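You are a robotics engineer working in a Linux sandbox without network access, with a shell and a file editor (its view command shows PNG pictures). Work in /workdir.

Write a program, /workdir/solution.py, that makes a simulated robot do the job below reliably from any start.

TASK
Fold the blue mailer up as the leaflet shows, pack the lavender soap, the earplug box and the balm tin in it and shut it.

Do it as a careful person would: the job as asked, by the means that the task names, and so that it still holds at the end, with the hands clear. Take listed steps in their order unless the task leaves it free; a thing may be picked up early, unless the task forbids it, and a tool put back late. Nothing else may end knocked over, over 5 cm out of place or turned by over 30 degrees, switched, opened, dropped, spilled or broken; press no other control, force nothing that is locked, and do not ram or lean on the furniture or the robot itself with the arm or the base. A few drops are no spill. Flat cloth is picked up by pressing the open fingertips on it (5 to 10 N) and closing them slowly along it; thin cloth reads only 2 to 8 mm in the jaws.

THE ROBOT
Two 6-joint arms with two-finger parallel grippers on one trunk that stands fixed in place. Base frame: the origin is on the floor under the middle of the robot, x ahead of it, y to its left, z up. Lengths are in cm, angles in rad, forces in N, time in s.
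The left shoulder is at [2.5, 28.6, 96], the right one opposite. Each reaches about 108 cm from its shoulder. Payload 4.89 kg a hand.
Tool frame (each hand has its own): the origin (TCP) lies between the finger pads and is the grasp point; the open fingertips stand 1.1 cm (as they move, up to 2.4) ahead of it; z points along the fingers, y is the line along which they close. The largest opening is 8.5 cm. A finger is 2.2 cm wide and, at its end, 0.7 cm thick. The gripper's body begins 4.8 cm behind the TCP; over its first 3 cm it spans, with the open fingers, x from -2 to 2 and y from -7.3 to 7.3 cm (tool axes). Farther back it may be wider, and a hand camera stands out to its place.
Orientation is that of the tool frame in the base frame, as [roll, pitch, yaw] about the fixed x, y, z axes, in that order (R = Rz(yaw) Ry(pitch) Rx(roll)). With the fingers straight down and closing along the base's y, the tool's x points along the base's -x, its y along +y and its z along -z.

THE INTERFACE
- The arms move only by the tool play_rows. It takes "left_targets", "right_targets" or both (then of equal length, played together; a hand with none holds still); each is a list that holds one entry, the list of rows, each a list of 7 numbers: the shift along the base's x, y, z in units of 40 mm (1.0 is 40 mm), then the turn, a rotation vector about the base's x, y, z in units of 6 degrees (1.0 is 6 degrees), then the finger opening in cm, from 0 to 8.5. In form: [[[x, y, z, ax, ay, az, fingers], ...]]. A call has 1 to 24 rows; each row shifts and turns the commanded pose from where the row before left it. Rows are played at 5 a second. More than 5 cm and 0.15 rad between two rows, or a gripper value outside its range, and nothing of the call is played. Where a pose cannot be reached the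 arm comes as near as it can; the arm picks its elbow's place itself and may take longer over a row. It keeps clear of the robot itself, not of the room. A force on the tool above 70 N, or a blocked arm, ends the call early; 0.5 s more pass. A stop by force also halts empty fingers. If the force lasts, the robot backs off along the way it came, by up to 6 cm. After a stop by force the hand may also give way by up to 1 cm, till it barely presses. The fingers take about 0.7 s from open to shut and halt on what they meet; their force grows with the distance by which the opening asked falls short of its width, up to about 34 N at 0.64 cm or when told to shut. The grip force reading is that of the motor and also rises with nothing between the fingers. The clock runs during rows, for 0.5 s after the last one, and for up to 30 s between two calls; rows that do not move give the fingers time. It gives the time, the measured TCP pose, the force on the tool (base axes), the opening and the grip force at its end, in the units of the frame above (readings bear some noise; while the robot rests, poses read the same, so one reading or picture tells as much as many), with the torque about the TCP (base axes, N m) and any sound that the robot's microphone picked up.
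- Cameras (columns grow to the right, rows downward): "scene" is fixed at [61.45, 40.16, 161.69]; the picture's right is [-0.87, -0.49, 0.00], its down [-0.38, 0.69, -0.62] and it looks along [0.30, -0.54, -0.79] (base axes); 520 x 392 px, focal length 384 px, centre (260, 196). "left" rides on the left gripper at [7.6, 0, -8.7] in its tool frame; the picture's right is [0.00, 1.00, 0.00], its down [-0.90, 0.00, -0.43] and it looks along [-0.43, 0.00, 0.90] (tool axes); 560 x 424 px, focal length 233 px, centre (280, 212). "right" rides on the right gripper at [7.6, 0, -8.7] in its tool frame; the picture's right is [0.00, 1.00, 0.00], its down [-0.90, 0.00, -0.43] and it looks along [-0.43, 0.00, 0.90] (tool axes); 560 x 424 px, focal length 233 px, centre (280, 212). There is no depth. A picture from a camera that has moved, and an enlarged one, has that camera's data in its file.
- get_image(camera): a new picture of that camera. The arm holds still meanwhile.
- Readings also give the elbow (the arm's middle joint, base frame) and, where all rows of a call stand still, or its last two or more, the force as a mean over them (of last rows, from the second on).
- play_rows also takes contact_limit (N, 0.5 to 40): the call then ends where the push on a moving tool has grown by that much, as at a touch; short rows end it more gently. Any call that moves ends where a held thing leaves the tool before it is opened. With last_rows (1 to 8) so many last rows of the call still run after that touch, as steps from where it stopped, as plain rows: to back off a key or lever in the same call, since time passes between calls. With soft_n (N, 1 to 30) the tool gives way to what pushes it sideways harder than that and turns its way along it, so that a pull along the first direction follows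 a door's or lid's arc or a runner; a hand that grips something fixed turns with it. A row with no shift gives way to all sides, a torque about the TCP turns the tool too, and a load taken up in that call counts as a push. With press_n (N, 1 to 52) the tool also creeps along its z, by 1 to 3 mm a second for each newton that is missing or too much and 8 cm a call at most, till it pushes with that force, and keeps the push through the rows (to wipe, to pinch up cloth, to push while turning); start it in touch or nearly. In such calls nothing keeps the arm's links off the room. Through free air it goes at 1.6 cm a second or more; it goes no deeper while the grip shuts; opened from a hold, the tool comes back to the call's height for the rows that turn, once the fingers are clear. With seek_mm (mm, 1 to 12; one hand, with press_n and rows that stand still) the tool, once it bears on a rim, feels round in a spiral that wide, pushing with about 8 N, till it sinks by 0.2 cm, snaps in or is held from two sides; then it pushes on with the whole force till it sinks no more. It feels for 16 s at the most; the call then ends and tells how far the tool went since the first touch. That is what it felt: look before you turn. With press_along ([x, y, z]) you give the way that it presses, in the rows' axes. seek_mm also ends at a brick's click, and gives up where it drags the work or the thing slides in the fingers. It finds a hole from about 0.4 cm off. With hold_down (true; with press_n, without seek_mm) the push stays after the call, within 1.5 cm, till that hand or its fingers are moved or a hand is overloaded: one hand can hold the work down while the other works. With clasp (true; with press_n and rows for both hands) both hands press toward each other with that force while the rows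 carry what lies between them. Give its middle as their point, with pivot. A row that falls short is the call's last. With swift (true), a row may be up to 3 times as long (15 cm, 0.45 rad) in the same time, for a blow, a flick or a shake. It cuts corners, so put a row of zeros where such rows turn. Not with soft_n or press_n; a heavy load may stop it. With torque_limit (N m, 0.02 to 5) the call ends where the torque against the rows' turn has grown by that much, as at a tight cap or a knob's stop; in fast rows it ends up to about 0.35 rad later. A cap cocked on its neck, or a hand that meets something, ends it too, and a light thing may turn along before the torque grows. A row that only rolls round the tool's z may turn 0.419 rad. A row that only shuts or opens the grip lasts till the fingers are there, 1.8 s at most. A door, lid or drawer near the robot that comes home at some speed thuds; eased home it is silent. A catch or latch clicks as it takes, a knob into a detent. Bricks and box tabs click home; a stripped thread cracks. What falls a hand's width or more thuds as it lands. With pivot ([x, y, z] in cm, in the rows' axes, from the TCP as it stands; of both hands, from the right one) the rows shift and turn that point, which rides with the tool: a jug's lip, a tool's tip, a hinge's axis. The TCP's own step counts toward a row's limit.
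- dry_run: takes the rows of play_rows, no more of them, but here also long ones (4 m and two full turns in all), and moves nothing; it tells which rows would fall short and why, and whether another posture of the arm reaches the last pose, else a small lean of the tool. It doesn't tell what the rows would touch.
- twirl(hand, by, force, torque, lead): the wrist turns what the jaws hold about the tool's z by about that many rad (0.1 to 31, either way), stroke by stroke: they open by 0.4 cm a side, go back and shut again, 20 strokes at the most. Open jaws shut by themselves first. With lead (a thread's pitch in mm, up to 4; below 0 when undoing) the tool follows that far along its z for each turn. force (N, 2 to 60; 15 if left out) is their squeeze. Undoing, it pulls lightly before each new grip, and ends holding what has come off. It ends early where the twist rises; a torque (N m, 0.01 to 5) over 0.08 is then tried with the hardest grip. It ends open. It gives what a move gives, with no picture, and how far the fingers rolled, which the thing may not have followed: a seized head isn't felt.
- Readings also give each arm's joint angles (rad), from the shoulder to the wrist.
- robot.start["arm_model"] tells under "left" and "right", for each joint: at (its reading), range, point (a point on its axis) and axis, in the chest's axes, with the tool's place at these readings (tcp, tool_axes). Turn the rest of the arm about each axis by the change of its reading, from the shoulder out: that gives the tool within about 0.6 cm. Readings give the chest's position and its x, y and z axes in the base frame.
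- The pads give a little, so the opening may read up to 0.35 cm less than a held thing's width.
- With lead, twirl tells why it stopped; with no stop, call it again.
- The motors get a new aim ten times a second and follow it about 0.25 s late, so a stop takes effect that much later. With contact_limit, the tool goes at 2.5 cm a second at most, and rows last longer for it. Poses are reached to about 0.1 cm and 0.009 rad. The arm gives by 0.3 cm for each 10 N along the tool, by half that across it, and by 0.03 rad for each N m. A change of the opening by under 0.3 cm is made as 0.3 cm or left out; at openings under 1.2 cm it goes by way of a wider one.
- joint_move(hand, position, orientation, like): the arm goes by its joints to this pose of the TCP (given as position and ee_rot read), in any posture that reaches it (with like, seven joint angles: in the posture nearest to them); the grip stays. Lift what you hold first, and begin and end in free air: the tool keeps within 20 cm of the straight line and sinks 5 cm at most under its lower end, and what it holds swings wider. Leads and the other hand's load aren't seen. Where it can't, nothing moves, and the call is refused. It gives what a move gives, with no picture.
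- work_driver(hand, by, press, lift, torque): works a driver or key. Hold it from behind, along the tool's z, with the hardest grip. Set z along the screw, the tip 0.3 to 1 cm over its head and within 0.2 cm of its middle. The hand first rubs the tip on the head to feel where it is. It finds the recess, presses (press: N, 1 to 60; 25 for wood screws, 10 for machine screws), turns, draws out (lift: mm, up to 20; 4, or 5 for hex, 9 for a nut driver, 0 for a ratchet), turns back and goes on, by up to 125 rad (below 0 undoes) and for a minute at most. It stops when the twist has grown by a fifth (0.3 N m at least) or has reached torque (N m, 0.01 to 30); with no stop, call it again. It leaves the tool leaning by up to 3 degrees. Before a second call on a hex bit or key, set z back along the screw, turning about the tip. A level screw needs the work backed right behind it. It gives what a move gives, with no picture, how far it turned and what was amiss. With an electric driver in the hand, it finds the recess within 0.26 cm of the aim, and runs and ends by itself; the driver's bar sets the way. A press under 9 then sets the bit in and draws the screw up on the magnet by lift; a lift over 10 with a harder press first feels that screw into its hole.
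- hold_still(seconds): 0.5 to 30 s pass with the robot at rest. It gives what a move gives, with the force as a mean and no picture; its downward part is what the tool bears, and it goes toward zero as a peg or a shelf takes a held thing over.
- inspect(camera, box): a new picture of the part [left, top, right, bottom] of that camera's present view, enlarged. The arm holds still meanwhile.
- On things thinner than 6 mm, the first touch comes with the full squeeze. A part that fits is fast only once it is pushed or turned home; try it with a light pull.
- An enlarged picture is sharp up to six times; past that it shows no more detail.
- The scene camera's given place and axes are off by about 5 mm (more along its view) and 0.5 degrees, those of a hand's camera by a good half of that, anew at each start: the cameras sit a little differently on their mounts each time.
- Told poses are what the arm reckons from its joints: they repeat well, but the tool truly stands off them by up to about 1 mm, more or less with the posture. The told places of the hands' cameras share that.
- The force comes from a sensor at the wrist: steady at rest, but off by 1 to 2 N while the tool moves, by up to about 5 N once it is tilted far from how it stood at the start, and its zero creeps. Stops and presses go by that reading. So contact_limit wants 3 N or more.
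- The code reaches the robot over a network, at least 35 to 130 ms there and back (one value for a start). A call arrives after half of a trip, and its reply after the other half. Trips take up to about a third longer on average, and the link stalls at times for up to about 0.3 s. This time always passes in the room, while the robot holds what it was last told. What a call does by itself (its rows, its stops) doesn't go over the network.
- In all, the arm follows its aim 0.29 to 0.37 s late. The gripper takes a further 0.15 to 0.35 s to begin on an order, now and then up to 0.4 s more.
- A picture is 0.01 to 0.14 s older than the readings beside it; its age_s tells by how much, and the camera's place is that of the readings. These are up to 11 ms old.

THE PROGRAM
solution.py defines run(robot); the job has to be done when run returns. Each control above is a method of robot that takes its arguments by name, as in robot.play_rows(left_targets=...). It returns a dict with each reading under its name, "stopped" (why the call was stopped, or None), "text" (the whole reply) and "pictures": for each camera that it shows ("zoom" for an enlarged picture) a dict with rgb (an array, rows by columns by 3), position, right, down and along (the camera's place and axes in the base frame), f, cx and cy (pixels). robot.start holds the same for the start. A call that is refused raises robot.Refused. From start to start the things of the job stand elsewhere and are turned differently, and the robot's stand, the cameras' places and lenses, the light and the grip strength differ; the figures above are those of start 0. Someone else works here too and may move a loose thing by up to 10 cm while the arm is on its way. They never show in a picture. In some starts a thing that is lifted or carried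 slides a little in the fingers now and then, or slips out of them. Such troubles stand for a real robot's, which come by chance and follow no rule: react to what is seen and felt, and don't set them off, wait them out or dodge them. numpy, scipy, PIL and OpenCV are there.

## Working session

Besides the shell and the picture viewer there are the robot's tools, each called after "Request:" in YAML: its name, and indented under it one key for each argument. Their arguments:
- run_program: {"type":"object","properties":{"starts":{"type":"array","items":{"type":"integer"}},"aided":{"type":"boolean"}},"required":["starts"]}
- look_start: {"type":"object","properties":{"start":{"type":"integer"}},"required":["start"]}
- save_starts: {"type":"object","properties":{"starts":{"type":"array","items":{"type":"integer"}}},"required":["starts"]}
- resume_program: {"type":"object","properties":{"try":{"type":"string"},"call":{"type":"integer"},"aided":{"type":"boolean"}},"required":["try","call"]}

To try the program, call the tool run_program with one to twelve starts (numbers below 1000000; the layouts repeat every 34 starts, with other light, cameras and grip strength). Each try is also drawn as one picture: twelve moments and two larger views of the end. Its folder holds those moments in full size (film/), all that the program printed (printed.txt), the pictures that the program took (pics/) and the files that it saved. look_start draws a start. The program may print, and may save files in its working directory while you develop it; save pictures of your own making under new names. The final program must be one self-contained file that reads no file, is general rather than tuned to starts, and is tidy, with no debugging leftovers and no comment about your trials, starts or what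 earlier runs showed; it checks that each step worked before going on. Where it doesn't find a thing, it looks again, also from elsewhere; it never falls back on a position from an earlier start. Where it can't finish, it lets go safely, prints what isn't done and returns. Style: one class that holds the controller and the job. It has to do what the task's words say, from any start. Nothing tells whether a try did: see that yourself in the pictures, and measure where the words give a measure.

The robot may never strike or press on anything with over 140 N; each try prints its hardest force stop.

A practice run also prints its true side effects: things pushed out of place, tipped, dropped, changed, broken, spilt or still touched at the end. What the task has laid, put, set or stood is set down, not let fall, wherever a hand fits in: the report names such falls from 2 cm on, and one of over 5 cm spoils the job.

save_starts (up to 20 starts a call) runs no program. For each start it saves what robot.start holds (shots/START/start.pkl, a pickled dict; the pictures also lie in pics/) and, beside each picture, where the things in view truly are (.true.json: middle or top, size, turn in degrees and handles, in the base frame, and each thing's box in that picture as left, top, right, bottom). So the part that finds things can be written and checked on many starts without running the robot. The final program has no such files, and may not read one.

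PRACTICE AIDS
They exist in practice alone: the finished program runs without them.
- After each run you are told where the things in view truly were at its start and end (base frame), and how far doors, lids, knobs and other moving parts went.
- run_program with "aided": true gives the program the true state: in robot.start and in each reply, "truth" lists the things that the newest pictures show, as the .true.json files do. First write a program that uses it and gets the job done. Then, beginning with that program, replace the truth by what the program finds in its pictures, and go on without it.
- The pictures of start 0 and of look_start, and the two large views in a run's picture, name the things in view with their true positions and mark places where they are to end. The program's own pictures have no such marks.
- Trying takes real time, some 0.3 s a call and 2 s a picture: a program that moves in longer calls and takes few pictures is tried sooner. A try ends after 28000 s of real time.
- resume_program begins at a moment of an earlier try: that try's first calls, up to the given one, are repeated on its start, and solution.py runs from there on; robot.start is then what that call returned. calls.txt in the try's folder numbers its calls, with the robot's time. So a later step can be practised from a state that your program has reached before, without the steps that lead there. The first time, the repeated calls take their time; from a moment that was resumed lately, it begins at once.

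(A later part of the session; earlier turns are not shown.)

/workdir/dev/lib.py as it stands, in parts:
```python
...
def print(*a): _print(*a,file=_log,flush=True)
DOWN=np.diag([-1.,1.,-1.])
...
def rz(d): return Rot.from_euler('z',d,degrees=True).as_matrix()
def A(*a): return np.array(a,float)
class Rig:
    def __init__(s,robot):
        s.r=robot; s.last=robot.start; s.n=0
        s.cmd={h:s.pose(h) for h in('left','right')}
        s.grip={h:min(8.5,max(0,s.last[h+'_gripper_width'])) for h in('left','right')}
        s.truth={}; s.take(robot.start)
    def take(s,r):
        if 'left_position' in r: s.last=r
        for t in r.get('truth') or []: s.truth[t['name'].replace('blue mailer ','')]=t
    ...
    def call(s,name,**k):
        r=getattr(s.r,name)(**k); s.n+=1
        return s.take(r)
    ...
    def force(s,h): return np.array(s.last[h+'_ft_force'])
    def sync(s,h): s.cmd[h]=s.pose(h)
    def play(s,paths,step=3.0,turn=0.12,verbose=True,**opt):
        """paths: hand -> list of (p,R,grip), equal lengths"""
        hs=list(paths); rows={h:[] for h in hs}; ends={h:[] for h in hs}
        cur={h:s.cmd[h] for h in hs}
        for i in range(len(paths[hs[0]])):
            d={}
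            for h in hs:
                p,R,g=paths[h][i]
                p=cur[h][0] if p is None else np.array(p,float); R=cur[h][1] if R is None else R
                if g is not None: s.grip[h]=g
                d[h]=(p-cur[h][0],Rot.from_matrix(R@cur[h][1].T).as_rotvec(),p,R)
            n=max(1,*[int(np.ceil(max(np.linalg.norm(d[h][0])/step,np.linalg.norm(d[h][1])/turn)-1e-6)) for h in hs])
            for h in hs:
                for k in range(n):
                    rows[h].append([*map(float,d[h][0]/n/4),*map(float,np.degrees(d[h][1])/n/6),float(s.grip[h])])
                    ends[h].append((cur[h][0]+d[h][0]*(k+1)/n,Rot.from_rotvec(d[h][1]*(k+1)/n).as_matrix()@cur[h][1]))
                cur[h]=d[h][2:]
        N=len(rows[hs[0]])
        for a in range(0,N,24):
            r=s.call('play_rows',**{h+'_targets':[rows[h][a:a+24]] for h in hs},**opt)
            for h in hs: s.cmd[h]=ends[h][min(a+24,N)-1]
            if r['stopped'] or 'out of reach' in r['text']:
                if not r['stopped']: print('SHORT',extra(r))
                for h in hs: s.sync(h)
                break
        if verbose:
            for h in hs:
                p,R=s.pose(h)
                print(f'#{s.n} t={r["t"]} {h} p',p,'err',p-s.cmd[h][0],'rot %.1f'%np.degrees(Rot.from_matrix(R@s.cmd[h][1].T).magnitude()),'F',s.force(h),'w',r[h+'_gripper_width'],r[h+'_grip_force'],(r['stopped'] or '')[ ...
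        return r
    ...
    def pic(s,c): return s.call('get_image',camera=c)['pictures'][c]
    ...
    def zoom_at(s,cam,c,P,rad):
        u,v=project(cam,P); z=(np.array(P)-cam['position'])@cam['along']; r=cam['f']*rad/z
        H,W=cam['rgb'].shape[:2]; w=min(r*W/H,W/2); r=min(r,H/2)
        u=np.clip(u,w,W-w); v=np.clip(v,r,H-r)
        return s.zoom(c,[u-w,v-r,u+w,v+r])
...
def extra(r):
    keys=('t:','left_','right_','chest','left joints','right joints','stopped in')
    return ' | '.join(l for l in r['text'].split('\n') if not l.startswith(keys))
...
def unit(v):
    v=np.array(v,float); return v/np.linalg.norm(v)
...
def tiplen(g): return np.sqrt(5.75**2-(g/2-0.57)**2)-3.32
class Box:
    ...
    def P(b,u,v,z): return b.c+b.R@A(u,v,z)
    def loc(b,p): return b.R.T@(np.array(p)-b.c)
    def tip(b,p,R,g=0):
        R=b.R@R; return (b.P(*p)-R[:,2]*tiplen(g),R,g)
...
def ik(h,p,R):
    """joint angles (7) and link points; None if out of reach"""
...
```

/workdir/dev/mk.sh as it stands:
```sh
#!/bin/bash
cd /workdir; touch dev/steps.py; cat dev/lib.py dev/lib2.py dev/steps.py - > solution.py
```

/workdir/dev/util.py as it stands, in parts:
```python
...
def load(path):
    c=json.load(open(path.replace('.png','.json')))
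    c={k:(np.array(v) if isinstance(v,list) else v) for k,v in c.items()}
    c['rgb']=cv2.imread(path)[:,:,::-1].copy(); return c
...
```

```bash
cd /workdir; cat dev/lib2.py; cat dev/steps.py; cat dev/t.py dev/util.py dev/p.sh
```

```text
SG={'left':1,'right':-1}; OTHER={'left':'right','right':'left'}
def orient(lean=(0,0),yaw=0):
    """hand's body leans by lean=(toward +x, toward +y) degrees; yaw 0 = camera toward -x"""
    return Rot.from_rotvec(np.radians([-lean[1],lean[0],0])).as_matrix()@rz(yaw)@DOWN
def split(R):
    up=-R[:,2]; n=np.hypot(up[0],up[1]); a=np.degrees(np.arctan2(n,up[2]))
    lean=up[:2]/max(n,1e-9)*a
    Y=orient(lean).T@R
    return lean,-np.degrees(np.arctan2(Y[1,0],Y[0,0]))
def wrap(a): return (a+180)%360-180
def glide(h,a,b,n):
    """n poses from a to b; the wrist stays inside its range"""
    out=[]; ends=[]
    for p,R in (a,b):
        lean,yaw=split(R); q=ik(h,p,R)['q']
        mid=np.degrees(SG[h]*(q[6]-q[0])); ends.append(np.r_[p,lean,mid+wrap(yaw-mid)])
    for t in np.linspace(0,1,n+1)[1:]:
        e=ends[0]+(ends[1]-ends[0])*t; out.append((e[:3],orient(e[3:5],e[5])))
    return out
class Job(Rig):
    def at(s,p,lean=(0,0),yaw=0,g=0): return s.b.tip(p,orient(lean,yaw),g)
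    def move(s,step=4.5,verbose=True,**kw):
        paths={h:kw.pop(h) for h in ('left','right') if h in kw}
        fine={}
        for h,way in paths.items():
            cur=s.cmd[h]; fine[h]=[]
            for p,R,g in way:
                probe=glide(h,cur,(p,R),8); ang=sum(Rot.from_matrix(a[1]@b[1].T).magnitude() for a,b in zip([cur]+probe,probe))
                n=max(1,int(np.ceil(max(np.linalg.norm(p-cur[0])/step,ang/0.135))))
                for q in glide(h,cur,(p,R),n):
                    k=ik(h,*q)
                    if k['slack']<0.3 or abs(k['q'][6])>3.0 or not 0.2<k['q'][5]<2.9: print('REACH',h,q[0],'slack %.1f'%k['slack'],k['q'])
                    fine[h].append((*q,g))
                cur=(p,R)
        n=max(map(len,fine.values()))
        for h in fine: fine[h]+=[fine[h][-1]]*(n-len(fine[h]))
        return s.play(fine,step=5,turn=0.149,verbose=verbose,**kw)
    def wait(s,t): return s.call('hold_still',seconds=t)
    def see(s,P=(0,0,4),rad=18):
        if not hasattr(s,'scene'): s.scene=s.r.start['pictures'].get('scene') if 'scene' in (s.r.start.get('pictures') or {}) else s.pic('scene')
        s.zoom_at(s.scene,'scene',s.b.P(*P),rad)
    def note(s,tag=''):
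        T=[t for t in s.last.get('truth') or [] if 'now' in t and abs(t['now'])>0.7]
        short=lambda n:''.join(w[0] for w in n.split()[2:]).upper()
        m=s.truth['blue mailer']
        print('  ',tag,'|',' '.join(f"{short(t['name'])}={t['now']:.0f}" for t in sorted(T,key=lambda t:t['name'])),'|',m['centre'],m['yaw'],m['tilt'],'| L',s.b.R.T@s.force('left'),'R',s.b.R.T@s.force('right'))
    def locate(s):
        m=s.truth['blue mailer']; yaw=m['yaw']
        pv=[s.truth[n]['axis'] for n in ('front wall',) if n in s.truth]
        s.b=Box(m['centre'],yaw)
def arc(hinge,r,th): return hinge+r*np.cos(np.radians(th)),0.15+r*np.sin(np.radians(th))
class Steps(Job):
    def slide(s,goal,yaw,h='left'):
        for i in range(2):
            s.locate(); b=s.b; g=Box(goal,yaw)
            if np.linalg.norm(b.c-g.c)<1 and abs(s.truth['blue mailer']['yaw']-yaw)<3: break
            s.move(**{h:[s.at((3,0,6),g=8.5),s.at((3,0,1),g=8.5)]},verbose=False)
            s.move(**{h:[s.at((3,0,-0.3),g=8.5)]},step=0.5,verbose=False)
            s.b=g
            s.move(**{h:[s.at((3,0,-0.3),g=8.5)]},step=1.5)
            s.move(**{h:[s.at((3,0,3),g=8.5)]},verbose=False); s.note('slid')
        s.locate()
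    def back_wall(s,H='left',W='right',dl=0.6):
        L=24.8; hold=lambda z:s.at((-2.5,0,z),(-50,0),0,8.5)
        fin=lambda u,z,lean=(0,0):s.at((u+1.1,0,z),lean,0,0)
        s.move(**{H:[hold(5),hold(2)],W:[fin(30.7,12),fin(30.7,1.2)]})
        s.move(**{H:[hold(0.3)],W:[fin(30.7,-0.05)]},step=0.5); s.see((8,0,4),24); s.note('held')
        s.move(**{W:[fin(29.95-dl,-0.05)]},step=0.4); s.note('pushed')
        for a,b in [(0,4),(4,10),(10,25),(25,45)]:
            way=[]
            for th in np.linspace(a,b,5)[1:]:
                u,z=arc(5.15,L-dl,th); way.append(fin(u,z-0.2))
            s.move(**{W:way},step=1.5,verbose=False); s.note(b)
        for a,b in [(45,70),(70,90)]:
            way=[]
            for th in np.linspace(a,b,5)[1:]:
                u,z=arc(5.15,L-dl,th); way.append(fin(u,z-np.interp(th,[45,90],[0.2,2.8])))
            s.move(**{W:way},step=2.5,verbose=False); s.note(b)
        for a,b in [(90,120),(120,135),(135,142),(142,148)]:
            way=[]
            for th in np.linspace(a,b,4)[1:]:
                u,z=arc(5.15,np.interp(th,[90,140],[21.4,19]),th); way.append(fin(u,z+0.15))
            s.move(**{W:way},step=2.5,verbose=False); s.note(b)
        s.see((0,0,8),22)
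        s.wait(4); s.note('waited')
        way=[]
        for th in np.linspace(148,70,9)[1:]:
            u,z=arc(5.15,np.interp(th,[70,90,140],[23,22,19]),th); way.append(fin(u,z+0.15))
        s.move(**{W:way},step=4); s.note('released')
import sys,glob; sys.path.insert(0,'/workdir/dev')
from util import *
# usage: t.py run|last pattern cols scale [from to]
runs=sorted(glob.glob('/workdir/runs/*'),key=lambda p:int(p.split('/')[-1].split('_')[0]))
run=runs[-1] if sys.argv[1]=='last' else glob.glob(f'/workdir/runs/{sys.argv[1]}*')[0]
ps=sorted(set(p for pat in sys.argv[2].split(',') for p in glob.glob(f'{run}/pics/*{pat}*.png')))
ps=[p for p in ps if '/000_' not in p]
if len(sys.argv)>5: ps=ps[int(sys.argv[5]):int(sys.argv[6])]
sc=float(sys.argv[4])
tile(ps,'/workdir/view/a.png',int(sys.argv[3]),int(560*sc),int(424*sc)); print(run,len(ps))
import json, cv2, numpy as np, glob, sys
def load(path):
    c=json.load(open(path.replace('.png','.json')))
    c={k:(np.array(v) if isinstance(v,list) else v) for k,v in c.items()}
    c['rgb']=cv2.imread(path)[:,:,::-1].copy(); return c
def project(c,P):
    d=np.asarray(P,float)-c['position']; z=d@c['along']
    return np.stack([c['cx']+c['f']*(d@c['right'])/z,c['cy']+c['f']*(d@c['down'])/z],-1)
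def tile(paths,out,cols=3,w=560,h=424):
    ims=[]
    for p in paths:
        im=cv2.resize(cv2.imread(p),(w,h),interpolation=cv2.INTER_AREA)
        cv2.putText(im,p.split('/')[-1][:-4],(5,18),cv2.FONT_HERSHEY_SIMPLEX,0.6,(0,0,255),2); ims.append(im)
    while len(ims)%cols: ims.append(np.zeros_like(ims[0]))
    cv2.imwrite(out,np.vstack([np.hstack(ims[i:i+cols]) for i in range(0,len(ims),cols)]))
#!/bin/bash
d=$(ls -d /workdir/runs/* | sort -t/ -k4 -n | tail -1); cat $(find $d -name log.txt)
```

View /workdir/start0/pics/000_scene.png

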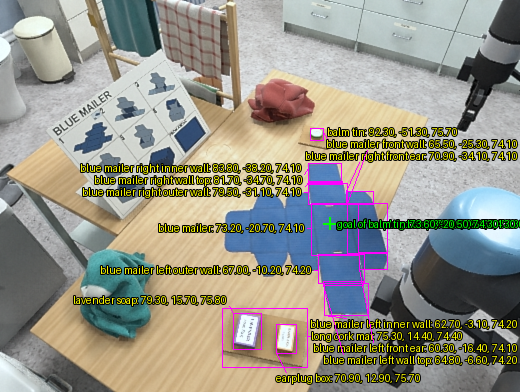

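```bash
cd /workdir; ls view pics | head -80; ls shots/20 shots/20/*; python3 -c "
import json
for t in json.load(open([p for p in __import__('glob').glob('shots/20/**/*scene*.true.json',recursive=True)][0])): print(t)
" | cut -c1-400
```

```text
pics:

view:
a.png
sheet0.png
sheet1.png
sheet2.png
shots/20/start.pkl

shots/20:
pics
start.pkl

shots/20/pics:
000_left.json
000_left.png
000_left.true.json
000_right.json
000_right.png
000_right.true.json
000_scene.json
000_scene.png
000_scene.true.json
time_s
things
```

```bash
cd /workdir; ls runs/016_start20 runs/016_start20/*; cat runs/016_start20/printed.txt | head -60 | cut -c1-300; ls runs/003_start20/pics
```

```text
runs/016_start20/calls.txt
runs/016_start20/film.png
runs/016_start20/log.txt
runs/016_start20/printed.txt
runs/016_start20/solution.py

runs/016_start20:
calls.txt
film
film.png
log.txt
pics
printed.txt
solution.py

runs/016_start20/film:
00_0s.png
01_6s.png
02_6s.png
03_13s.png
04_18s.png
05_24s.png
06_24s.png
07_30s.png
08_36s.png
09_42s.png
10_42s.png
11_45s.png

runs/016_start20/pics:
000_left.json
000_left.png
000_right.json
000_right.png
000_scene.json
000_scene.png
002_zoom.json
002_zoom.png
016_zoom.json
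016_zoom.png
031_zoom.json
031_zoom.png
035_zoom.json
035_zoom.png
000_left.json
000_left.png
000_right.json
000_right.png
000_scene.json
000_scene.png
001_zoom.json
001_zoom.png
003_left.json
003_left.png
004_scene.json
004_scene.png
005_zoom.json
005_zoom.png
```

```bash
cd /workdir; python3 -c "
import json
for c in ('scene','left','right'):
  print(c)
  for t in json.load(open(f'shots/20/pics/000_{c}.true.json'))['things']: print(t)
" | cut -c1-420; cat runs/016_start20/printed.txt | cut -c1-300 | head
```

```text
scene
{'name': 'blue mailer', 'centre': [73.8, -1.8, 74.1], 'size': [16.6, 10.3, 0.3], 'yaw': -88.0, 'tilt': 0, 'foot_top_z': [74.0, 74.3], 'box': [208, 171, 265, 230]}
{'name': 'lavender soap', 'centre': [71.4, 28.8, 75.8], 'size': [7.0, 4.8, 1.8], 'yaw': -73.0, 'tilt': 0, 'foot_top_z': [74.9, 76.7], 'box': [179, 113, 205, 136]}
{'name': 'blue mailer inside', 'top': [74.2, -1.8, 74.3], 'size': [12.2, 7.6], 'yaw': -88.0}
{'name': 'earplug box', 'centre': [79.9, 31.3, 75.7], 'size': [5.6, 3.6, 1.7], 'yaw': -73.0, 'tilt': 0, 'foot_top_z': [74.9, 76.6], 'box': [205, 103, 224, 120]}
{'name': 'balm tin', 'centre': [69.3, -37.4, 75.7], 'size': [4.3, 4.2, 1.7], 'yaw': -158.0, 'tilt': 0, 'foot_top_z': [74.9, 76.6], 'box': [266, 310, 285, 330]}
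{'name': 'blue mailer right front ear', 'centre': [65.3, -12.3, 74.1], 'handles': [[65.7, -14.0, 74.1]], 'moves': 'turns', 'axis': [-1.0, -0.03, 0.0], 'pivot': [65.0, -10.1, 74.1], 'now': -0.0, 'shut_open': [90.0, 0.0], 'box': [205, 230, 236, 252]}
{'name': 'blue mailer left inner wall', 'centre': [73.3, 18.6, 74.2], 'handles': [[73.2, 21.7, 74.2]], 'moves': 'turns', 'axis': [1.0, 0.03, 0.0], 'pivot': [73.4, 14.9, 74.2], 'now': -0.0, 'shut_open': [90.0, 0.0], 'box': [191, 135, 228, 163]}
{'name': 'blue mailer front wall', 'centre': [64.9, -2.1, 74.1], 'moves': 'turns', 'axis': [-0.03, 1.0, 0.0], 'pivot': [68.7, -2.0, 74.1], 'now': 0.0, 'shut_open': [90.0, 0.0], 'box': [184, 185, 230, 241]}
{'name': 'long cork mat', 'centre': [75.5, 29.9, 74.4], 'size': [18.0, 10.0, 0.9], 'yaw': 17.0, 'tilt': 0, 'foot_top_z': [74.0, 74.9], 'box': [172, 99, 234, 145]}
{'name': 'blue mailer right wall top', 'centre': [74.3, -18.2, 74.1], 'moves': 'turns', 'axis': [-1.0, -0.03, 0.0], 'pivot': [74.3, -17.9, 74.1], 'now': 0.0, 'shut_open': [90.0, 0.0], 'box': [244, 239, 278, 255]}
{'name': 'blue mailer left front ear', 'centre': [64.7, 8.2, 74.1], 'handles': [[65.1, 9.9, 74.1]], 'moves': 'turns', 'axis': [1.0, 0.03, 0.0], 'pivot': [64.6, 5.9, 74.1], 'now': -0.0, 'shut_open': [90.0, 0.0], 'box': [182, 174, 207, 194]}
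{'name': 'blue mailer right inner wall', 'centre': [74.4, -22.3, 74.1], 'handles': [[74.5, -25.3, 74.1]], 'moves': 'turns', 'axis': [-1.0, -0.03, 0.0], 'pivot': [74.3, -18.5, 74.1], 'now': 0.0, 'shut_open': [90.0, 0.0], 'box': [245, 241, 290, 280]}
{'name': 'blue mailer left wall top', 'centre': [73.4, 14.5, 74.2], 'moves': 'turns', 'axis': [1.0, 0.03, 0.0], 'pivot': [73.4, 14.2, 74.2], 'now': 0.0, 'shut_open': [90.0, 0.0], 'box': [199, 152, 229, 164]}
{'name': 'blue mailer right outer wall', 'centre': [74.2, -14.0, 74.1], 'moves': 'turns', 'axis': [-1.0, -0.03, 0.0], 'pivot': [74.1, -10.2, 74.1], 'now': -0.0, 'shut_open': [90.0, 0.0], 'box': [231, 216, 278, 254]}
{'name': 'small cork mat', 'centre': [69.3, -37.4, 74.4], 'size': [9.0, 10.0, 0.9], 'yaw': -68.0, 'tilt': 0, 'foot_top_z': [74.0, 74.9], 'box': [247, 294, 303, 352]}
{'name': 'blue mailer left outer wall', 'centre': [73.5, 10.4, 74.2], 'moves': 'turns', 'axis': [1.0, 0.03, 0.0], 'pivot': [73.6, 6.5, 74.1], 'now': 0.0, 'shut_open': [90.0, 0.0], 'box': [198, 153, 240, 184]}
left
{'name': 'blue mailer', 'centre': [73.8, -1.8, 74.1], 'size': [16.6, 10.3, 0.3], 'yaw': -88.0, 'tilt': 0, 'foot_top_z': [74.0, 74.3], 'box': [87, 206, 189, 255]}
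{'name': 'lavender soap', 'centre': [71.4, 28.8, 75.8], 'size': [7.0, 4.8, 1.8], 'yaw': -73.0, 'tilt': 0, 'foot_top_z': [74.9, 76.7], 'box': [279, 206, 323, 242]}
{'name': 'blue mailer inside', 'top': [74.2, -1.8, 74.3], 'size': [12.2, 7.6], 'yaw': -88.0}
{'name': 'earplug box', 'centre': [79.9, 31.3, 75.7], 'size': [5.6, 3.6, 1.7], 'yaw': -73.0, 'tilt': 0, 'foot_top_z': [74.9, 76.6], 'box': [296, 249, 328, 274]}
{'name': 'balm tin', 'centre': [69.3, -37.4, 75.7], 'size': [4.3, 4.2, 1.7], 'yaw': -158.0, 'tilt': 0, 'foot_top_z': [74.9, 76.6]}
{'name': 'blue mailer right front ear', 'centre': [65.3, -12.3, 74.1], 'handles': [[65.7, -14.0, 74.1]], 'moves': 'turns', 'axis': [-1.0, -0.03, 0.0], 'pivot': [65.0, -10.1, 74.1], 'now': -0.0, 'shut_open': [90.0, 0.0], 'box': [48, 168, 88, 208]}
{'name': 'blue mailer left inner wall', 'centre': [73.3, 18.6, 74.2], 'handles': [[73.2, 21.7, 74.2]], 'moves': 'turns', 'axis': [1.0, 0.03, 0.0], 'pivot': [73.4, 14.9, 74.2], 'now': -0.0, 'shut_open': [90.0, 0.0], 'box': [224, 206, 269, 251]}
{'name': 'blue mailer front wall', 'centre': [64.9, -2.1, 74.1], 'moves': 'turns', 'axis': [-0.03, 1.0, 0.0], 'pivot': [68.7, -2.0, 74.1], 'now': 0.0, 'shut_open': [90.0, 0.0], 'box': [71, 164, 177, 209]}
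{'name': 'long cork mat', 'centre': [75.5, 29.9, 74.4], 'size': [18.0, 10.0, 0.9], 'yaw': 17.0, 'tilt': 0, 'foot_top_z': [74.0, 74.9], 'box': [267, 191, 339, 280]}
{'name': 'blue mailer right wall top', 'centre': [74.3, -18.2, 74.1], 'moves': 'turns', 'axis': [-1.0, -0.03, 0.0], 'pivot': [74.3, -17.9, 74.1], 'now': 0.0, 'shut_open': [90.0, 0.0], 'box': [43, 211, 68, 255]}
{'name': 'blue mailer left front ear', 'centre': [64.7, 8.2, 74.1], 'handles': [[65.1, 9.9, 74.1]], 'moves': 'turns', 'axis': [1.0, 0.03, 0.0], 'pivot': [64.6, 5.9, 74.1], 'now': -0.0, 'shut_open': [90.0, 0.0], 'box': [167, 166, 202, 205]}
{'name': 'blue mailer right inner wall', 'centre': [74.4, -22.3, 74.1], 'handles': [[74.5, -25.3, 74.1]], 'moves': 'turns', 'axis': [-1.0, -0.03, 0.0], 'pivot': [74.3, -18.5, 74.1], 'now': 0.0, 'shut_open': [90.0, 0.0], 'box': [3, 211, 65, 255]}
{'name': 'blue mailer left wall top', 'centre': [73.4, 14.5, 74.2], 'moves': 'turns', 'axis': [1.0, 0.03, 0.0], 'pivot': [73.4, 14.2, 74.2], 'now': 0.0, 'shut_open': [90.0, 0.0], 'box': [221, 206, 231, 251]}
{'name': 'blue mailer right outer wall', 'centre': [74.2, -14.0, 74.1], 'moves': 'turns', 'axis': [-1.0, -0.03, 0.0], 'pivot': [74.1, -10.2, 74.1], 'now': -0.0, 'shut_open': [90.0, 0.0], 'box': [45, 208, 107, 257]}
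{'name': 'small cork mat', 'centre': [69.3, -37.4, 74.4], 'size': [9.0, 10.0, 0.9], 'yaw': -68.0, 'tilt': 0, 'foot_top_z': [74.0, 74.9]}
{'name': 'blue mailer left outer wall', 'centre': [73.5, 10.4, 74.2], 'moves': 'turns', 'axis': [1.0, 0.03, 0.0], 'pivot': [73.6, 6.5, 74.1], 'now': 0.0, 'shut_open': [90.0, 0.0], 'box': [178, 204, 228, 254]}
right
{'name': 'blue mailer', 'centre': [73.8, -1.8, 74.1], 'size': [16.6, 10.3, 0.3], 'yaw': -88.0, 'tilt': 0, 'foot_top_z': [74.0, 74.3], 'box': [328, 243, 422, 289]}
{'name': 'lavender soap', 'centre': [71.4, 28.8, 75.8], 'size': [7.0, 4.8, 1.8], 'yaw': -73.0, 'tilt': 0, 'foot_top_z': [74.9, 76.7], 'box': [520, 246, 560, 280]}
{'name': 'blue mailer inside', 'top': [74.2, -1.8, 74.3], 'size': [12.2, 7.6], 'yaw': -88.0}
{'name': 'earplug box', 'centre': [79.9, 31.3, 75.7], 'size': [5.6, 3.6, 1.7], 'yaw': -73.0, 'tilt': 0, 'foot_top_z': [74.9, 76.6], 'box': [518, 285, 559, 309]}
{'name': 'balm tin', 'centre': [69.3, -37.4, 75.7], 'size': [4.3, 4.2, 1.7], 'yaw': -158.0, 'tilt': 0, 'foot_top_z': [74.9, 76.6], 'box': [168, 240, 194, 258]}
{'name': 'blue mailer right front ear', 'centre': [65.3, -12.3, 74.1], 'handles': [[65.7, -14.0, 74.1]], 'moves': 'turns', 'axis': [-1.0, -0.03, 0.0], 'pivot': [65.0, -10.1, 74.1], 'now': -0.0, 'shut_open': [90.0, 0.0], 'box': [307, 209, 336, 245]}
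{'name': 'blue mailer left inner wall', 'centre': [73.3, 18.6, 74.2], 'handles': [[73.2, 21.7, 74.2]], 'moves': 'turns', 'axis': [1.0, 0.03, 0.0], 'pivot': [73.4, 14.9, 74.2], 'now': -0.0, 'shut_open': [90.0, 0.0], 'box': [453, 244, 509, 285]}
{'name': 'blue mailer front wall', 'centre': [64.9, -2.1, 74.1], 'moves': 'turns', 'axis': [-0.03, 1.0, 0.0], 'pivot': [68.7, -2.0, 74.1], 'now': 0.0, 'shut_open': [90.0, 0.0], 'box': [333, 205, 432, 246]}
{'name': 'long cork mat', 'centre': [75.5, 29.9, 74.4], 'size': [18.0, 10.0, 0.9], 'yaw': 17.0, 'tilt': 0, 'foot_top_z': [74.0, 74.9], 'box': [501, 232, 560, 313]}
{'name': 'blue mailer right wall top', 'centre': [74.3, -18.2, 74.1], 'moves': 'turns', 'axis': [-1.0, -0.03, 0.0], 'pivot': [74.3, -17.9, 74.1], 'now': 0.0, 'shut_open': [90.0, 0.0], 'box': [286, 248, 290, 288]}
{'name': 'blue mailer left front ear', 'centre': [64.7, 8.2, 74.1], 'handles': [[65.1, 9.9, 74.1]], 'moves': 'turns', 'axis': [1.0, 0.03, 0.0], 'pivot': [64.6, 5.9, 74.1], 'now': -0.0, 'shut_open': [90.0, 0.0], 'box': [421, 206, 456, 243]}
{'name': 'blue mailer right inner wall', 'centre': [74.4, -22.3, 74.1], 'handles': [[74.5, -25.3, 74.1]], 'moves': 'turns', 'axis': [-1.0, -0.03, 0.0], 'pivot': [74.3, -18.5, 74.1], 'now': 0.0, 'shut_open': [90.0, 0.0], 'box': [245, 248, 287, 288]}
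{'name': 'blue mailer left wall top', 'centre': [73.4, 14.5, 74.2], 'moves': 'turns', 'axis': [1.0, 0.03, 0.0], 'pivot': [73.4, 14.2, 74.2], 'now': 0.0, 'shut_open': [90.0, 0.0], 'box': [450, 244, 468, 285]}
{'name': 'blue mailer right outer wall', 'centre': [74.2, -14.0, 74.1], 'moves': 'turns', 'axis': [-1.0, -0.03, 0.0], 'pivot': [74.1, -10.2, 74.1], 'now': -0.0, 'shut_open': [90.0, 0.0], 'box': [289, 245, 331, 290]}
{'name': 'small cork mat', 'centre': [69.3, -37.4, 74.4], 'size': [9.0, 10.0, 0.9], 'yaw': -68.0, 'tilt': 0, 'foot_top_z': [74.0, 74.9], 'box': [147, 218, 219, 268]}
{'name': 'blue mailer left outer wall', 'centre': [73.5, 10.4, 74.2], 'moves': 'turns', 'axis': [1.0, 0.03, 0.0], 'pivot': [73.6, 6.5, 74.1], 'now': 0.0, 'shut_open': [90.0, 0.0], 'box': [411, 242, 466, 288]}
```

View /workdir/runs/003_start20/pics/001_zoom.png

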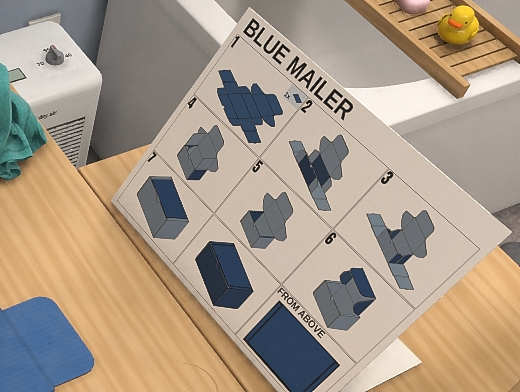

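```bash
cd /workdir; cat dev/mosaic.py; python3 - <<'E'
import json
for n in range(34):
    T={}
    for c in ('scene','left','right'):
        for t in json.load(open(f'shots/{n}/pics/000_{c}.true.json'))['things']: T[t['name']]=t
    f=lambda k:('(%5.1f %5.1f %4.0f)'%(*T[k]['centre'][:2],T[k]['yaw']) if k in T else '-')
    print(n,f('blue mailer'),'mat',f('long cork mat'),'small',f('small cork mat'),'soap',f('lavender soap'),'ear',f('earplug box'))
E
```

```text
import sys; sys.path.insert(0,'/workdir/dev')
from util import *
ps=sorted(glob.glob('runs/004_start20/pics/*zoom.png'))[:7]
a=np.radians(-88.2+90); C=np.array([73.8,-1.8,74.2]); U=np.array([np.cos(a),np.sin(a),0]); V=np.array([-np.sin(a),np.cos(a),0])
k=30
us=np.arange(32,-19,-1/k); vs=np.arange(26,-26,-1/k)
P=C+us[:,None,None]*U+vs[None,:,None]*V
out=np.zeros(P.shape,np.uint8); best=np.full(P.shape[:2],1e9)
for p in ps:
    c=load(p); uv=project(c,P).astype(np.float32)
    im=cv2.remap(c['rgb'],uv[...,0]-.5,uv[...,1]-.5,cv2.INTER_LINEAR)
    d=np.maximum(abs(uv[...,0]-280)/280,abs(uv[...,1]-212)/212)
    m=(d<best)&(d<1); out[m]=im[m]; best[m]=d[m]
out=out[:,:,::-1].copy()
for u in range(-18,32,2):
    y=int((32-u)*k); cv2.line(out,(0,y),(out.shape[1],y),(0,255,255) if u%10==0 else (90,90,90),1); cv2.putText(out,str(u),(2,y-2),0,0.5,(0,0,255),1)
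for v in range(-24,26,2):
    x=int((26-v)*k); cv2.line(out,(x,0),(x,out.shape[0]),(0,255,255) if v%10==0 else (90,90,90),1); cv2.putText(out,str(v),(x+2,14),0,0.5,(0,0,255),1)
cv2.imwrite('view/a.png',out)
0 ( 73.2 -20.7  -59) mat ( 75.3  14.4 -162) small - soap ( 79.3  15.7  108) ear ( 70.9  12.9  108)
1 ( 71.5  -6.0  -98) mat ( 73.2  30.3 -174) small ( 87.3 -30.5  -15) soap ( 77.3  30.8   96) ear ( 68.6  29.8   96)
2 ( 72.2 -11.5  -84) mat ( 83.3  25.5 -116) small ( 70.8 -44.2  -93) soap ( 85.2  29.3  154) ear ( 81.3  21.4  154)
3 ( 74.8  -8.2  -75) mat ( 69.5  21.7   17) small ( 79.3 -50.1   54) soap ( 65.5  20.4  -73) ear ( 73.9  23.0  -73)
4 ( 73.1  -2.4  -81) mat ( 73.8  30.0  154) small - soap ( 77.5  28.1   64) ear ( 69.7  32.0   64)
5 ( 72.2  -3.7  -68) mat ( 73.4  31.4  116) small ( 80.3 -38.3  138) soap ( 75.3  27.6   26) ear ( 71.5  35.5   26)
6 ( 74.3   1.9 -124) mat ( 73.0  29.9  174) small ( 69.8 -40.1   55) soap ( 77.1  29.4   84) ear ( 68.4  30.3   84)
7 ( 72.3 -20.1  -65) mat - small - soap ( 91.8  12.3 -166) ear ( 93.9   3.8 -166)
8 ( 71.5 -20.1  -79) mat ( 78.9  16.1 -127) small - soap ( 81.4  19.5  143) ear ( 76.2  12.4  143)
9 ( 75.1 -15.3  -78) mat ( 80.8  16.3  178) small ( 84.2 -56.5   72) soap ( 85.0  16.2   88) ear ( 76.2  16.4   88)
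10 ( 75.1 -12.1 -134) mat ( 70.6  21.5  -94) small ( 86.3 -49.8  163) soap ( 70.9  25.7  176) ear ( 70.3  16.9  176)
11 ( 72.5 -37.4  -41) mat - small - soap ( 74.5  -5.7  -17) ear ( 77.1   2.7  -17)
12 ( 74.0 -15.3  -60) mat ( 83.1  15.9 -135) small ( 80.2 -53.5 -136) soap ( 86.0  18.9  135) ear ( 79.8  12.7  135)
13 ( 73.4   0.0 -113) mat ( 73.2  30.5  -12) small ( 78.0 -41.7  -74) soap ( 69.1  31.4 -102) ear ( 77.7  29.6 -102)
14 ( 71.0  -6.0  -93) mat - small ( 81.7 -36.9  -40) soap ( 79.7  28.0  -24) ear ( 83.2  36.0  -24)
15 ( 76.1 -18.8 -130) mat ( 81.2  16.2   66) small ( 80.8 -51.5   56) soap ( 79.5  12.4  -24) ear ( 83.1  20.4  -24)
16 ( 74.2 -20.5 -125) mat - small ( 89.6 -55.7   14) soap ( 88.0  15.3 -161) ear ( 90.9   7.0 -161)
17 ( 74.7  -5.5  -74) mat - small ( 80.4 -40.2   35) soap ( 82.0  26.5  -94) ear ( 90.7  25.9  -94)
18 ( 70.0  -8.3  -91) mat ( 74.3  26.3  -75) small ( 75.0 -44.2 -137) soap ( 73.2  30.3 -165) ear ( 75.4  21.8 -165)
19 ( 72.9  -3.0 -105) mat ( 77.2  30.5  141) small - soap ( 80.5  27.9   51) ear ( 73.6  33.4   51)
20 ( 73.8  -1.8  -88) mat ( 75.5  29.9   17) small ( 69.3 -37.4  -68) soap ( 71.4  28.8  -73) ear ( 79.9  31.3  -73)
21 ( 72.4 -20.4  -78) mat - small ( 80.0 -53.2   45) soap ( 92.8  18.7  120) ear ( 85.2  14.4  120)
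22 ( 73.7 -18.7  -82) mat - small ( 85.5 -53.0  -16) soap ( 81.4  11.9  -72) ear ( 89.8  14.6  -72)
23 ( 75.9 -14.5 -115) mat ( 73.1  14.8 -100) small ( 75.3 -53.6   79) soap ( 73.8  18.9  170) ear ( 72.3  10.3  170)
24 ( 73.0 -18.8  -75) mat ( 84.2  15.5   49) small - soap ( 81.5  12.3  -41) ear ( 87.3  18.9  -41)
25 ( 74.0  -4.5  -84) mat ( 87.0  22.3   74) small - soap ( 85.8  18.3  -16) ear ( 88.3  26.7  -16)
26 ( 74.5 -19.3 -108) mat ( 86.4  16.2  161) small - soap ( 90.4  14.8   71) ear ( 82.1  17.7   71)
27 ( 74.0  -5.6  -89) mat - small ( 67.6 -41.5  153) soap ( 89.0  25.4  172) ear ( 87.8  16.6  172)
28 ( 75.6  -5.3 -118) mat ( 78.4  28.9  -18) small ( 80.6 -36.1   50) soap ( 74.4  30.2 -108) ear ( 82.7  27.5 -108)
29 ( 70.0 -35.2 -111) mat - small ( 72.2 -70.6  166) soap ( 85.8  -8.3  -30) ear ( 90.3  -0.7  -30)
30 ( 75.1  -6.1 -112) mat - small ( 71.3 -38.9   54) soap ( 76.5  26.5   -4) ear ( 77.2  35.3   -4)
31 ( 74.3   1.3  -72) mat ( 82.5  27.8    5) small - soap ( 78.3  27.4  -85) ear ( 87.1  28.2  -85)
32 ( 71.5 -18.6  -94) mat - small - soap ( 86.4  17.9  117) ear ( 78.6  13.9  117)
33 ( 74.3 -21.5  -76) mat - small ( 88.9 -54.2  -43) soap ( 94.7   8.9   71) ear ( 86.3  11.7   71)
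```

View /workdir/view/sheet0.png

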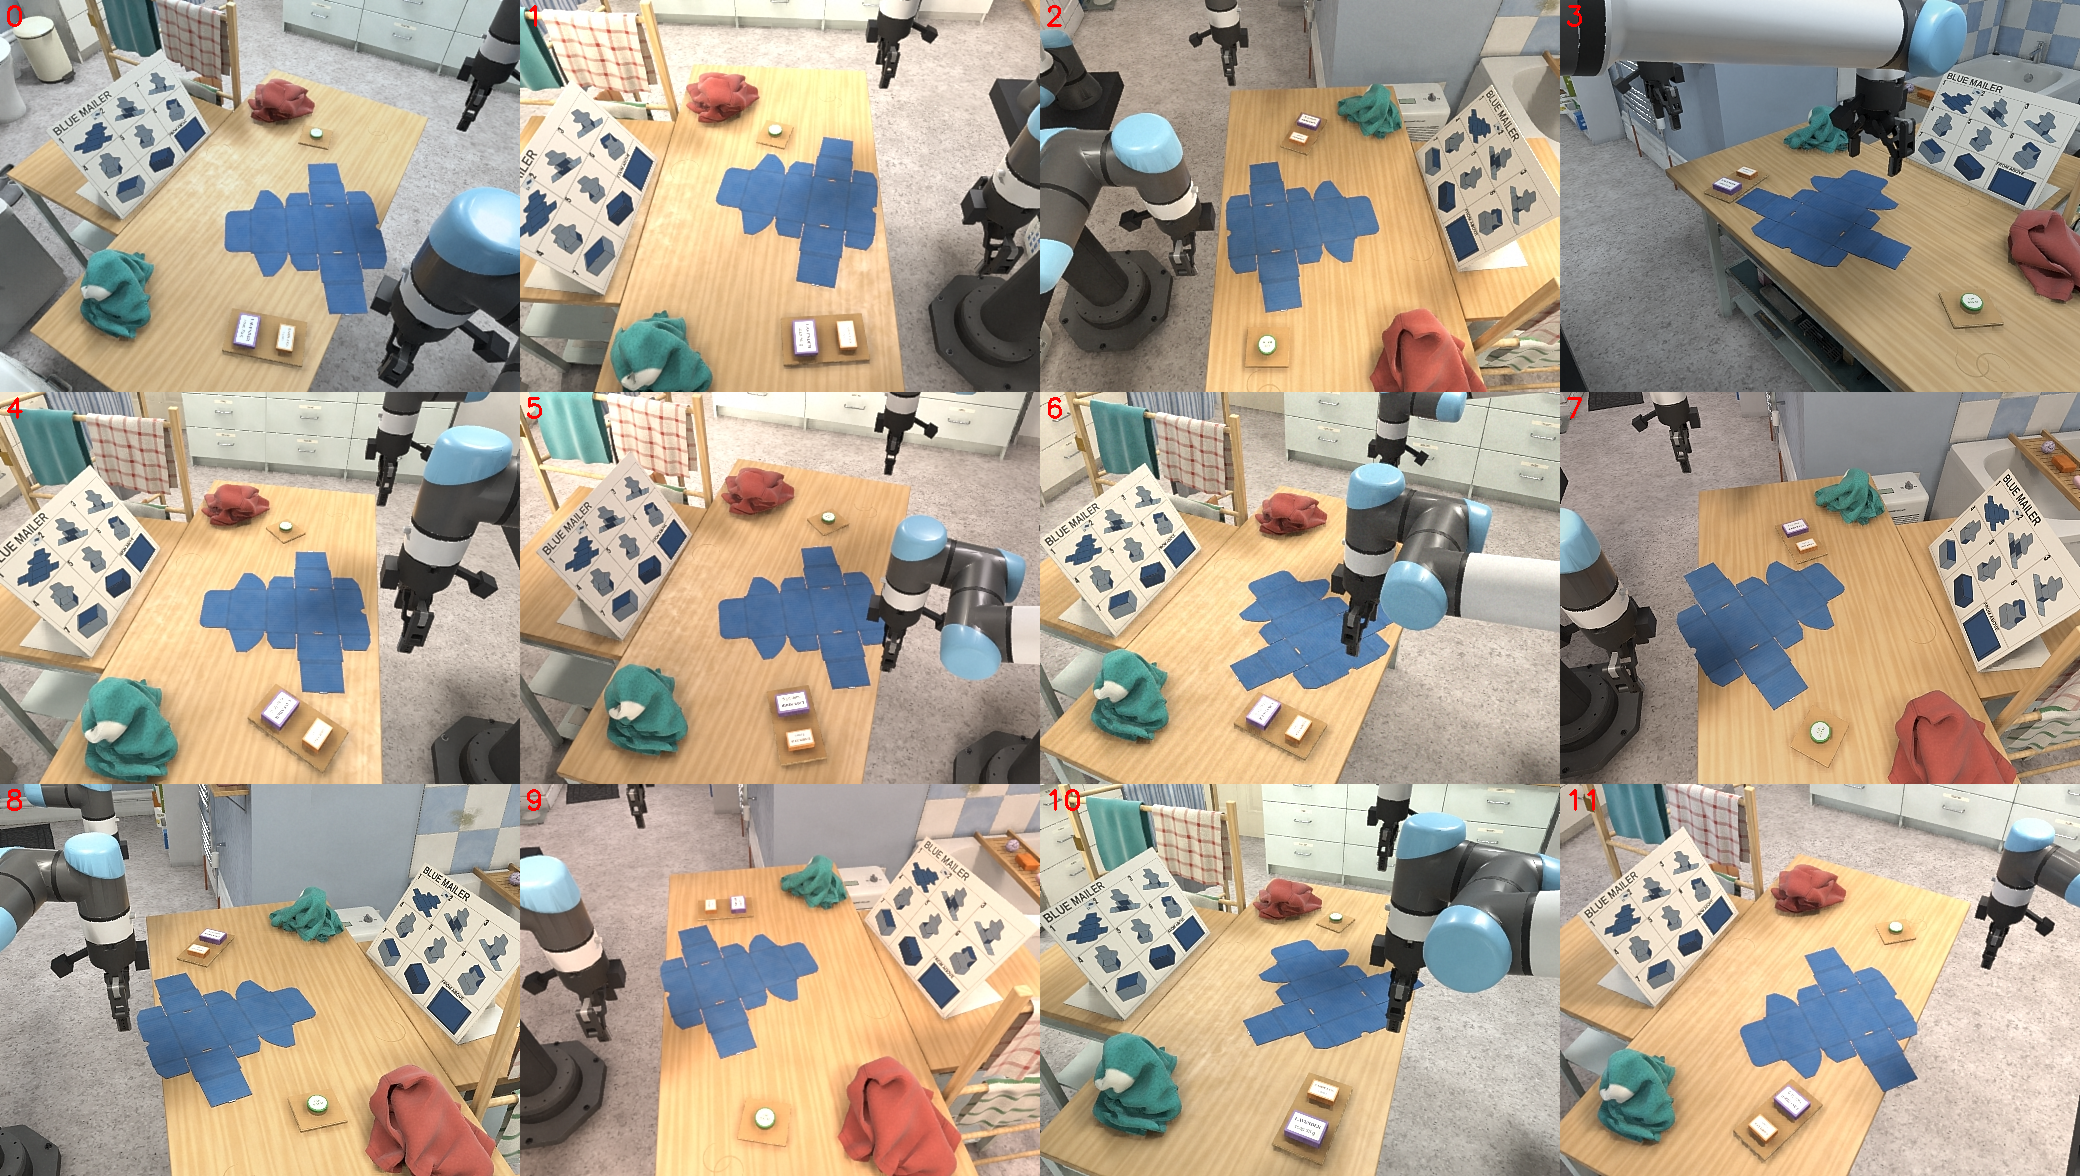

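```bash
cd /workdir
python3 - <<'E'
import re
s=open('dev/lib.py').read()
s=s.replace("""                if not r['stopped']: print('SHORT',extra(r))
                for h in hs: s.sync(h)
""","""                for h in hs: s.sync(h)
                if not r['stopped'] or 'contact_limit' not in opt: raise Abort('STOP '+str(r['stopped'])+extra(r))
""")
s=s.replace("class Rig:","class Abort(Exception): pass\nclass Rig:")
open('dev/lib.py','w').write(s)
E
cat > dev/lib2.py <<'E'
SG={'left':1,'right':-1}; OTHER={'left':'right','right':'left'}
def orient(lean=(0,0),yaw=0):
    """hand's body leans by lean=(toward +x, toward +y) degrees; yaw 0 = camera toward -x"""
    return Rot.from_rotvec(np.radians([-lean[1],lean[0],0])).as_matrix()@rz(yaw)@DOWN
def split(R):
    up=-R[:,2]; n=np.hypot(up[0],up[1]); a=np.degrees(np.arctan2(n,up[2]))
    lean=up[:2]/max(n,1e-9)*a
    Y=orient(lean).T@R
    return lean,-np.degrees(np.arctan2(Y[1,0],Y[0,0]))
def wrap(a): return (a+180)%360-180
def cs(a): return A(np.cos(np.radians(a)),np.sin(np.radians(a)))
def glide(h,a,b,n):
    """n poses from a to b; the wrist stays inside its range"""
    out=[]; ends=[]
    for p,R in (a,b):
        lean,yaw=split(R); q=ik(h,p,R)['q']
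        mid=np.degrees(SG[h]*(q[6]-q[0])); ends.append(np.r_[p,lean,mid+wrap(yaw-mid)])
    for t in np.linspace(0,1,n+1)[1:]:
        e=ends[0]+(ends[1]-ends[0])*t; out.append((e[:3],orient(e[3:5],e[5])))
    return out
def spheres(h,p,R,g):
    k=ik(h,p,R); t=tiplen(g); S=[]
    for y in (1,-1):
        S+=[(0,y*(g/2+.4),t-.9,1.1),(0,y*(g/2+.7),t-2.6,1.3),(0,y*(g/2+1.2),t-4.5,1.7),(0,y*(3+g/4),-4.2,2),(0,y*4.6,-6.3,2.2)]
    S+=[(0,0,-8.5,4),(0,0,-12,4.4),(0,0,-16,4.4),(0,0,-20,4.8),(0,0,-24.2,5.8),(8,0,-9.2,2.2),(5,0,-11,1.5),(-4.5,0,-10.5,2.2)]
    S=np.array(S); C=p+S[:,:3]@R.T
    P3=k['P4']+13.4*k['n']
    more=[(k['W']+k['P4'])/2,k['P4'],k['P4']+6.7*k['n']]+[P3+(k['E']-P3)*f for f in (0,.15,.3,.45)]
    return np.vstack([C,more]),np.r_[S[:,3],5,5.8,5,5.8,5,5,5]
def gap(L,R):
    a,ra=spheres('left',*L); b,rb=spheres('right',*R)
    return (np.linalg.norm(a[:,None]-b[None],axis=2)-ra[:,None]-rb[None]).min()
class Job(Rig):
    def at(s,p,lean=(0,0),yaw=0,g=0,n=None,R=None):
        """fingertips' middle at p; with n, their foremost corner lies in the plane through p that has this normal"""
        R=orient(lean,yaw) if R is None else R; p=np.array(p,float)
        if n is not None:
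            n=unit(n); p=p+n*(1.1*abs(n@R[:,0])+(g/2+.75)*abs(n@R[:,1]))
        return s.b.tip(p,R,g)
    def move(s,step=4.5,verbose=False,**kw):
        paths={h:kw.pop(h) for h in ('left','right') if h in kw}
        fine={h:[] for h in paths}; cur=dict(s.cmd)
        for i in range(max(map(len,paths.values()))):
            to={h:way[min(i,len(way)-1)] for h,way in paths.items()}; n=1
            for h,(p,R,g) in to.items():
                probe=glide(h,cur[h],(p,R),8); ang=sum(Rot.from_matrix(a[1]@b[1].T).magnitude() for a,b in zip([cur[h]]+probe,probe))
                n=max(n,int(np.ceil(max(np.linalg.norm(p-cur[h][0])/step,ang/0.135))))
            for h,(p,R,g) in to.items():
                fine[h]+=[(*q,g) for q in glide(h,cur[h],(p,R),n)]; cur[h]=(p,R)
        worst=99
        for i in range(len(next(iter(fine.values())))):
            now={h:fine[h][i] if h in fine else (*s.cmd[h],s.grip[h]) for h in SG}
            for h in fine:
                k=ik(h,*now[h][:2])
                if k['slack']<0.3 or abs(k['q'][6])>3.0 or not 0.2<k['q'][5]<2.9: raise Abort(f"REACH {h} {s.b.loc(now[h][0])} slack {k['slack']:.1f} {k['q']}")
            worst=min(worst,gap(now['left'],now['right']))
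        if worst<1.5: print('   gap %.1f'%worst)
        if worst<-0.5: raise Abort('HANDS')
        return s.play(fine,step=5,turn=0.149,verbose=verbose,**kw)
    def wait(s,t): return s.call('hold_still',seconds=t)
    def see(s,P=(0,0,4),rad=18):
        if not hasattr(s,'scene'): s.scene=s.r.start['pictures'].get('scene') if 'scene' in (s.r.start.get('pictures') or {}) else s.pic('scene')
        s.zoom_at(s.scene,'scene',s.b.P(*P),rad)
    def note(s,tag=''):
        T=[t for t in s.last.get('truth') or [] if 'now' in t and abs(t['now'])>0.7]
        short=lambda n:''.join(w[0] for w in n.split()[2:]).upper()
        m=s.truth['blue mailer']; f=lambda h:'%.1f %.1f %.1f'%tuple(s.b.R.T@s.force(h))
        print(f'#{s.n}',tag,'|',' '.join(f"{short(t['name'])}={t['now']:.0f}" for t in sorted(T,key=lambda t:t['name'])),'| %.1f %.1f %.1f'%tuple(s.b.loc(m['centre'])),'%.0f'%m['yaw'],m['tilt'],'| L',f('left'),'R',f('right'))
    def locate(s):
        m=s.truth['blue mailer']; s.b=Box(m['centre'],m['yaw'])
def arc(hinge,r,th): return hinge+r*np.cos(np.radians(th)),0.15+r*np.sin(np.radians(th))
UP=(0,0,1)
def guard(f):
    def run(robot):
        try: f(robot)
        except Abort as e: print('ABORT',e)
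    return run
E
cat > dev/steps.py <<'E'
class Steps(Job):
    def slide(s,goal,yaw):
        for i in range(3):
            s.locate(); g=Box(goal,yaw)
            if np.linalg.norm(s.b.c-g.c)<0.8 and abs(s.truth['blue mailer']['yaw']-yaw)<2: break
            two=lambda z:{h:[s.at((0,12*SG[h],z),(-10,20*SG[h]),n=UP)] for h in SG}
            s.move(**two(8)); s.move(**two(1.2)); s.move(**two(0.0),step=0.5); s.note('pressed')
            s.b=g
            s.move(**two(0.0),step=1.5); s.note('dragged')
            s.move(**two(4)); s.note('slid')
        s.locate()
    def back_wall(s,W='right',dl=0.5,top=137):
        H=OTHER[W]; k=SG[W]
        hold=lambda z:s.at((-2.5,0,z),(-50,0),0,8.5,n=UP)
        e=A(np.cos(np.radians(19.4)),k*np.sin(np.radians(19.4)),0)   # the wing's far edge faces this way
        along=A(-k*e[1],k*e[0]); R=orient(32*along,k*19.4)
        def fin(r,th,dz,back=0):
            u,z=arc(5.15,r,th); return s.at(A(u,k*9.8,z+dz)+(1.1+back)*e,R=R,n=UP)
        r0=21.35-5.15
        s.move(**{H:[hold(6),hold(2)],W:[fin(r0,0,8,1),fin(r0,0,1,1)]})
        s.move(**{H:[hold(-0.4)],W:[fin(r0,0,-0.17,1)]},step=0.5); s.note('held'); s.see((15,k*6,2),14)
        s.move(**{W:[fin(r0,0,-0.17,-dl)]},step=0.4); s.note('pushed')
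        for a,b in [(0,4),(4,10),(10,25),(25,45)]:
            s.move(**{W:[fin(r0-dl,th,-0.17-np.interp(th,[15,45],[0,1])) for th in np.linspace(a,b,5)[1:]]},step=1.5); s.note(b)
        s.see((12,0,6),20)
        for a,b in [(45,70),(70,90)]:
            s.move(**{W:[fin(r0-dl,th,-np.interp(th,[45,90],[1.17,2.8])) for th in np.linspace(a,b,5)[1:]]},step=2.5); s.note(b)
        def push(th):
            u,z=arc(5.15,13.3,th); return s.at((u,k*9.8,z),R=R,n=(np.sin(np.radians(th)),0,-np.cos(np.radians(th))))
        for a,b in [(90,120),(120,135),(135,142)]:
            s.move(**{W:[push(th) for th in np.linspace(a,b,4)[1:]]},step=2.5); s.note(b)
        s.see((0,0,8),22)
        s.wait(4); s.note('waited')
        s.move(**{W:[push(th) for th in np.linspace(142,60,9)[1:]]},step=4); s.note('released'); s.see((0,0,8),22)
E
dev/mk.sh <<'E'
@guard
def run(robot):
    s=Steps(robot)
    s.slide((64.0,-4.5),-90)
    s.back_wall()
E
cat > dev/fake.py <<'E'
"""runs solution.py against a robot that only follows the rows (reach and clearance checks)"""
import sys,pickle,json,numpy as np,os
from scipy.spatial.transform import Rotation as Rot
os.chdir('/tmp'); sys.path.insert(0,'/workdir')
import solution as S
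class Fake:
    class Refused(Exception): pass
    def __init__(f,c,yaw):
        f.start=pickle.load(open('/workdir/shots/20/start.pkl','rb')); f.s=dict(f.start); f.s['text']=''; f.s['stopped']=None
        f.s['truth']=f.start['truth']=[dict(name='blue mailer',centre=[*c,74.1],yaw=yaw,tilt=0)]
    def play_rows(f,**k):
        for h in('left','right'):
            for r in k.get(h+'_targets',[[]])[0]:
                f.s[h+'_position']=np.array(f.s[h+'_position'])+4*np.array(r[:3])
                f.s[h+'_ee_rot']=(Rot.from_rotvec(np.radians(6*np.array(r[3:6])))*Rot.from_euler('xyz',f.s[h+'_ee_rot'])).as_euler('xyz'); f.s[h+'_gripper_width']=r[6]
        return dict(f.s)
    def hold_still(f,**k): return dict(f.s)
    def inspect(f,**k): return dict(f.s,pictures=dict(zoom=None))
    def get_image(f,camera): return dict(f.s,pictures=f.start['pictures'])
a=[float(x) for x in sys.argv[1:]] or [64,-4.5,-90]
S.run(Fake(a[:2],a[2]))
print(''.join(l for l in open('/tmp/log.txt') if not l.startswith('#')) or 'ok')
print(open('/tmp/log.txt').read().split('\n')[-3][:60])
E
python3 dev/fake.py
```

```text
ok
#16 waited |  | 0.0 0.0 0.1 -90 0 | L 0.0 -0.1 0.2 R 0.2 0.3
```

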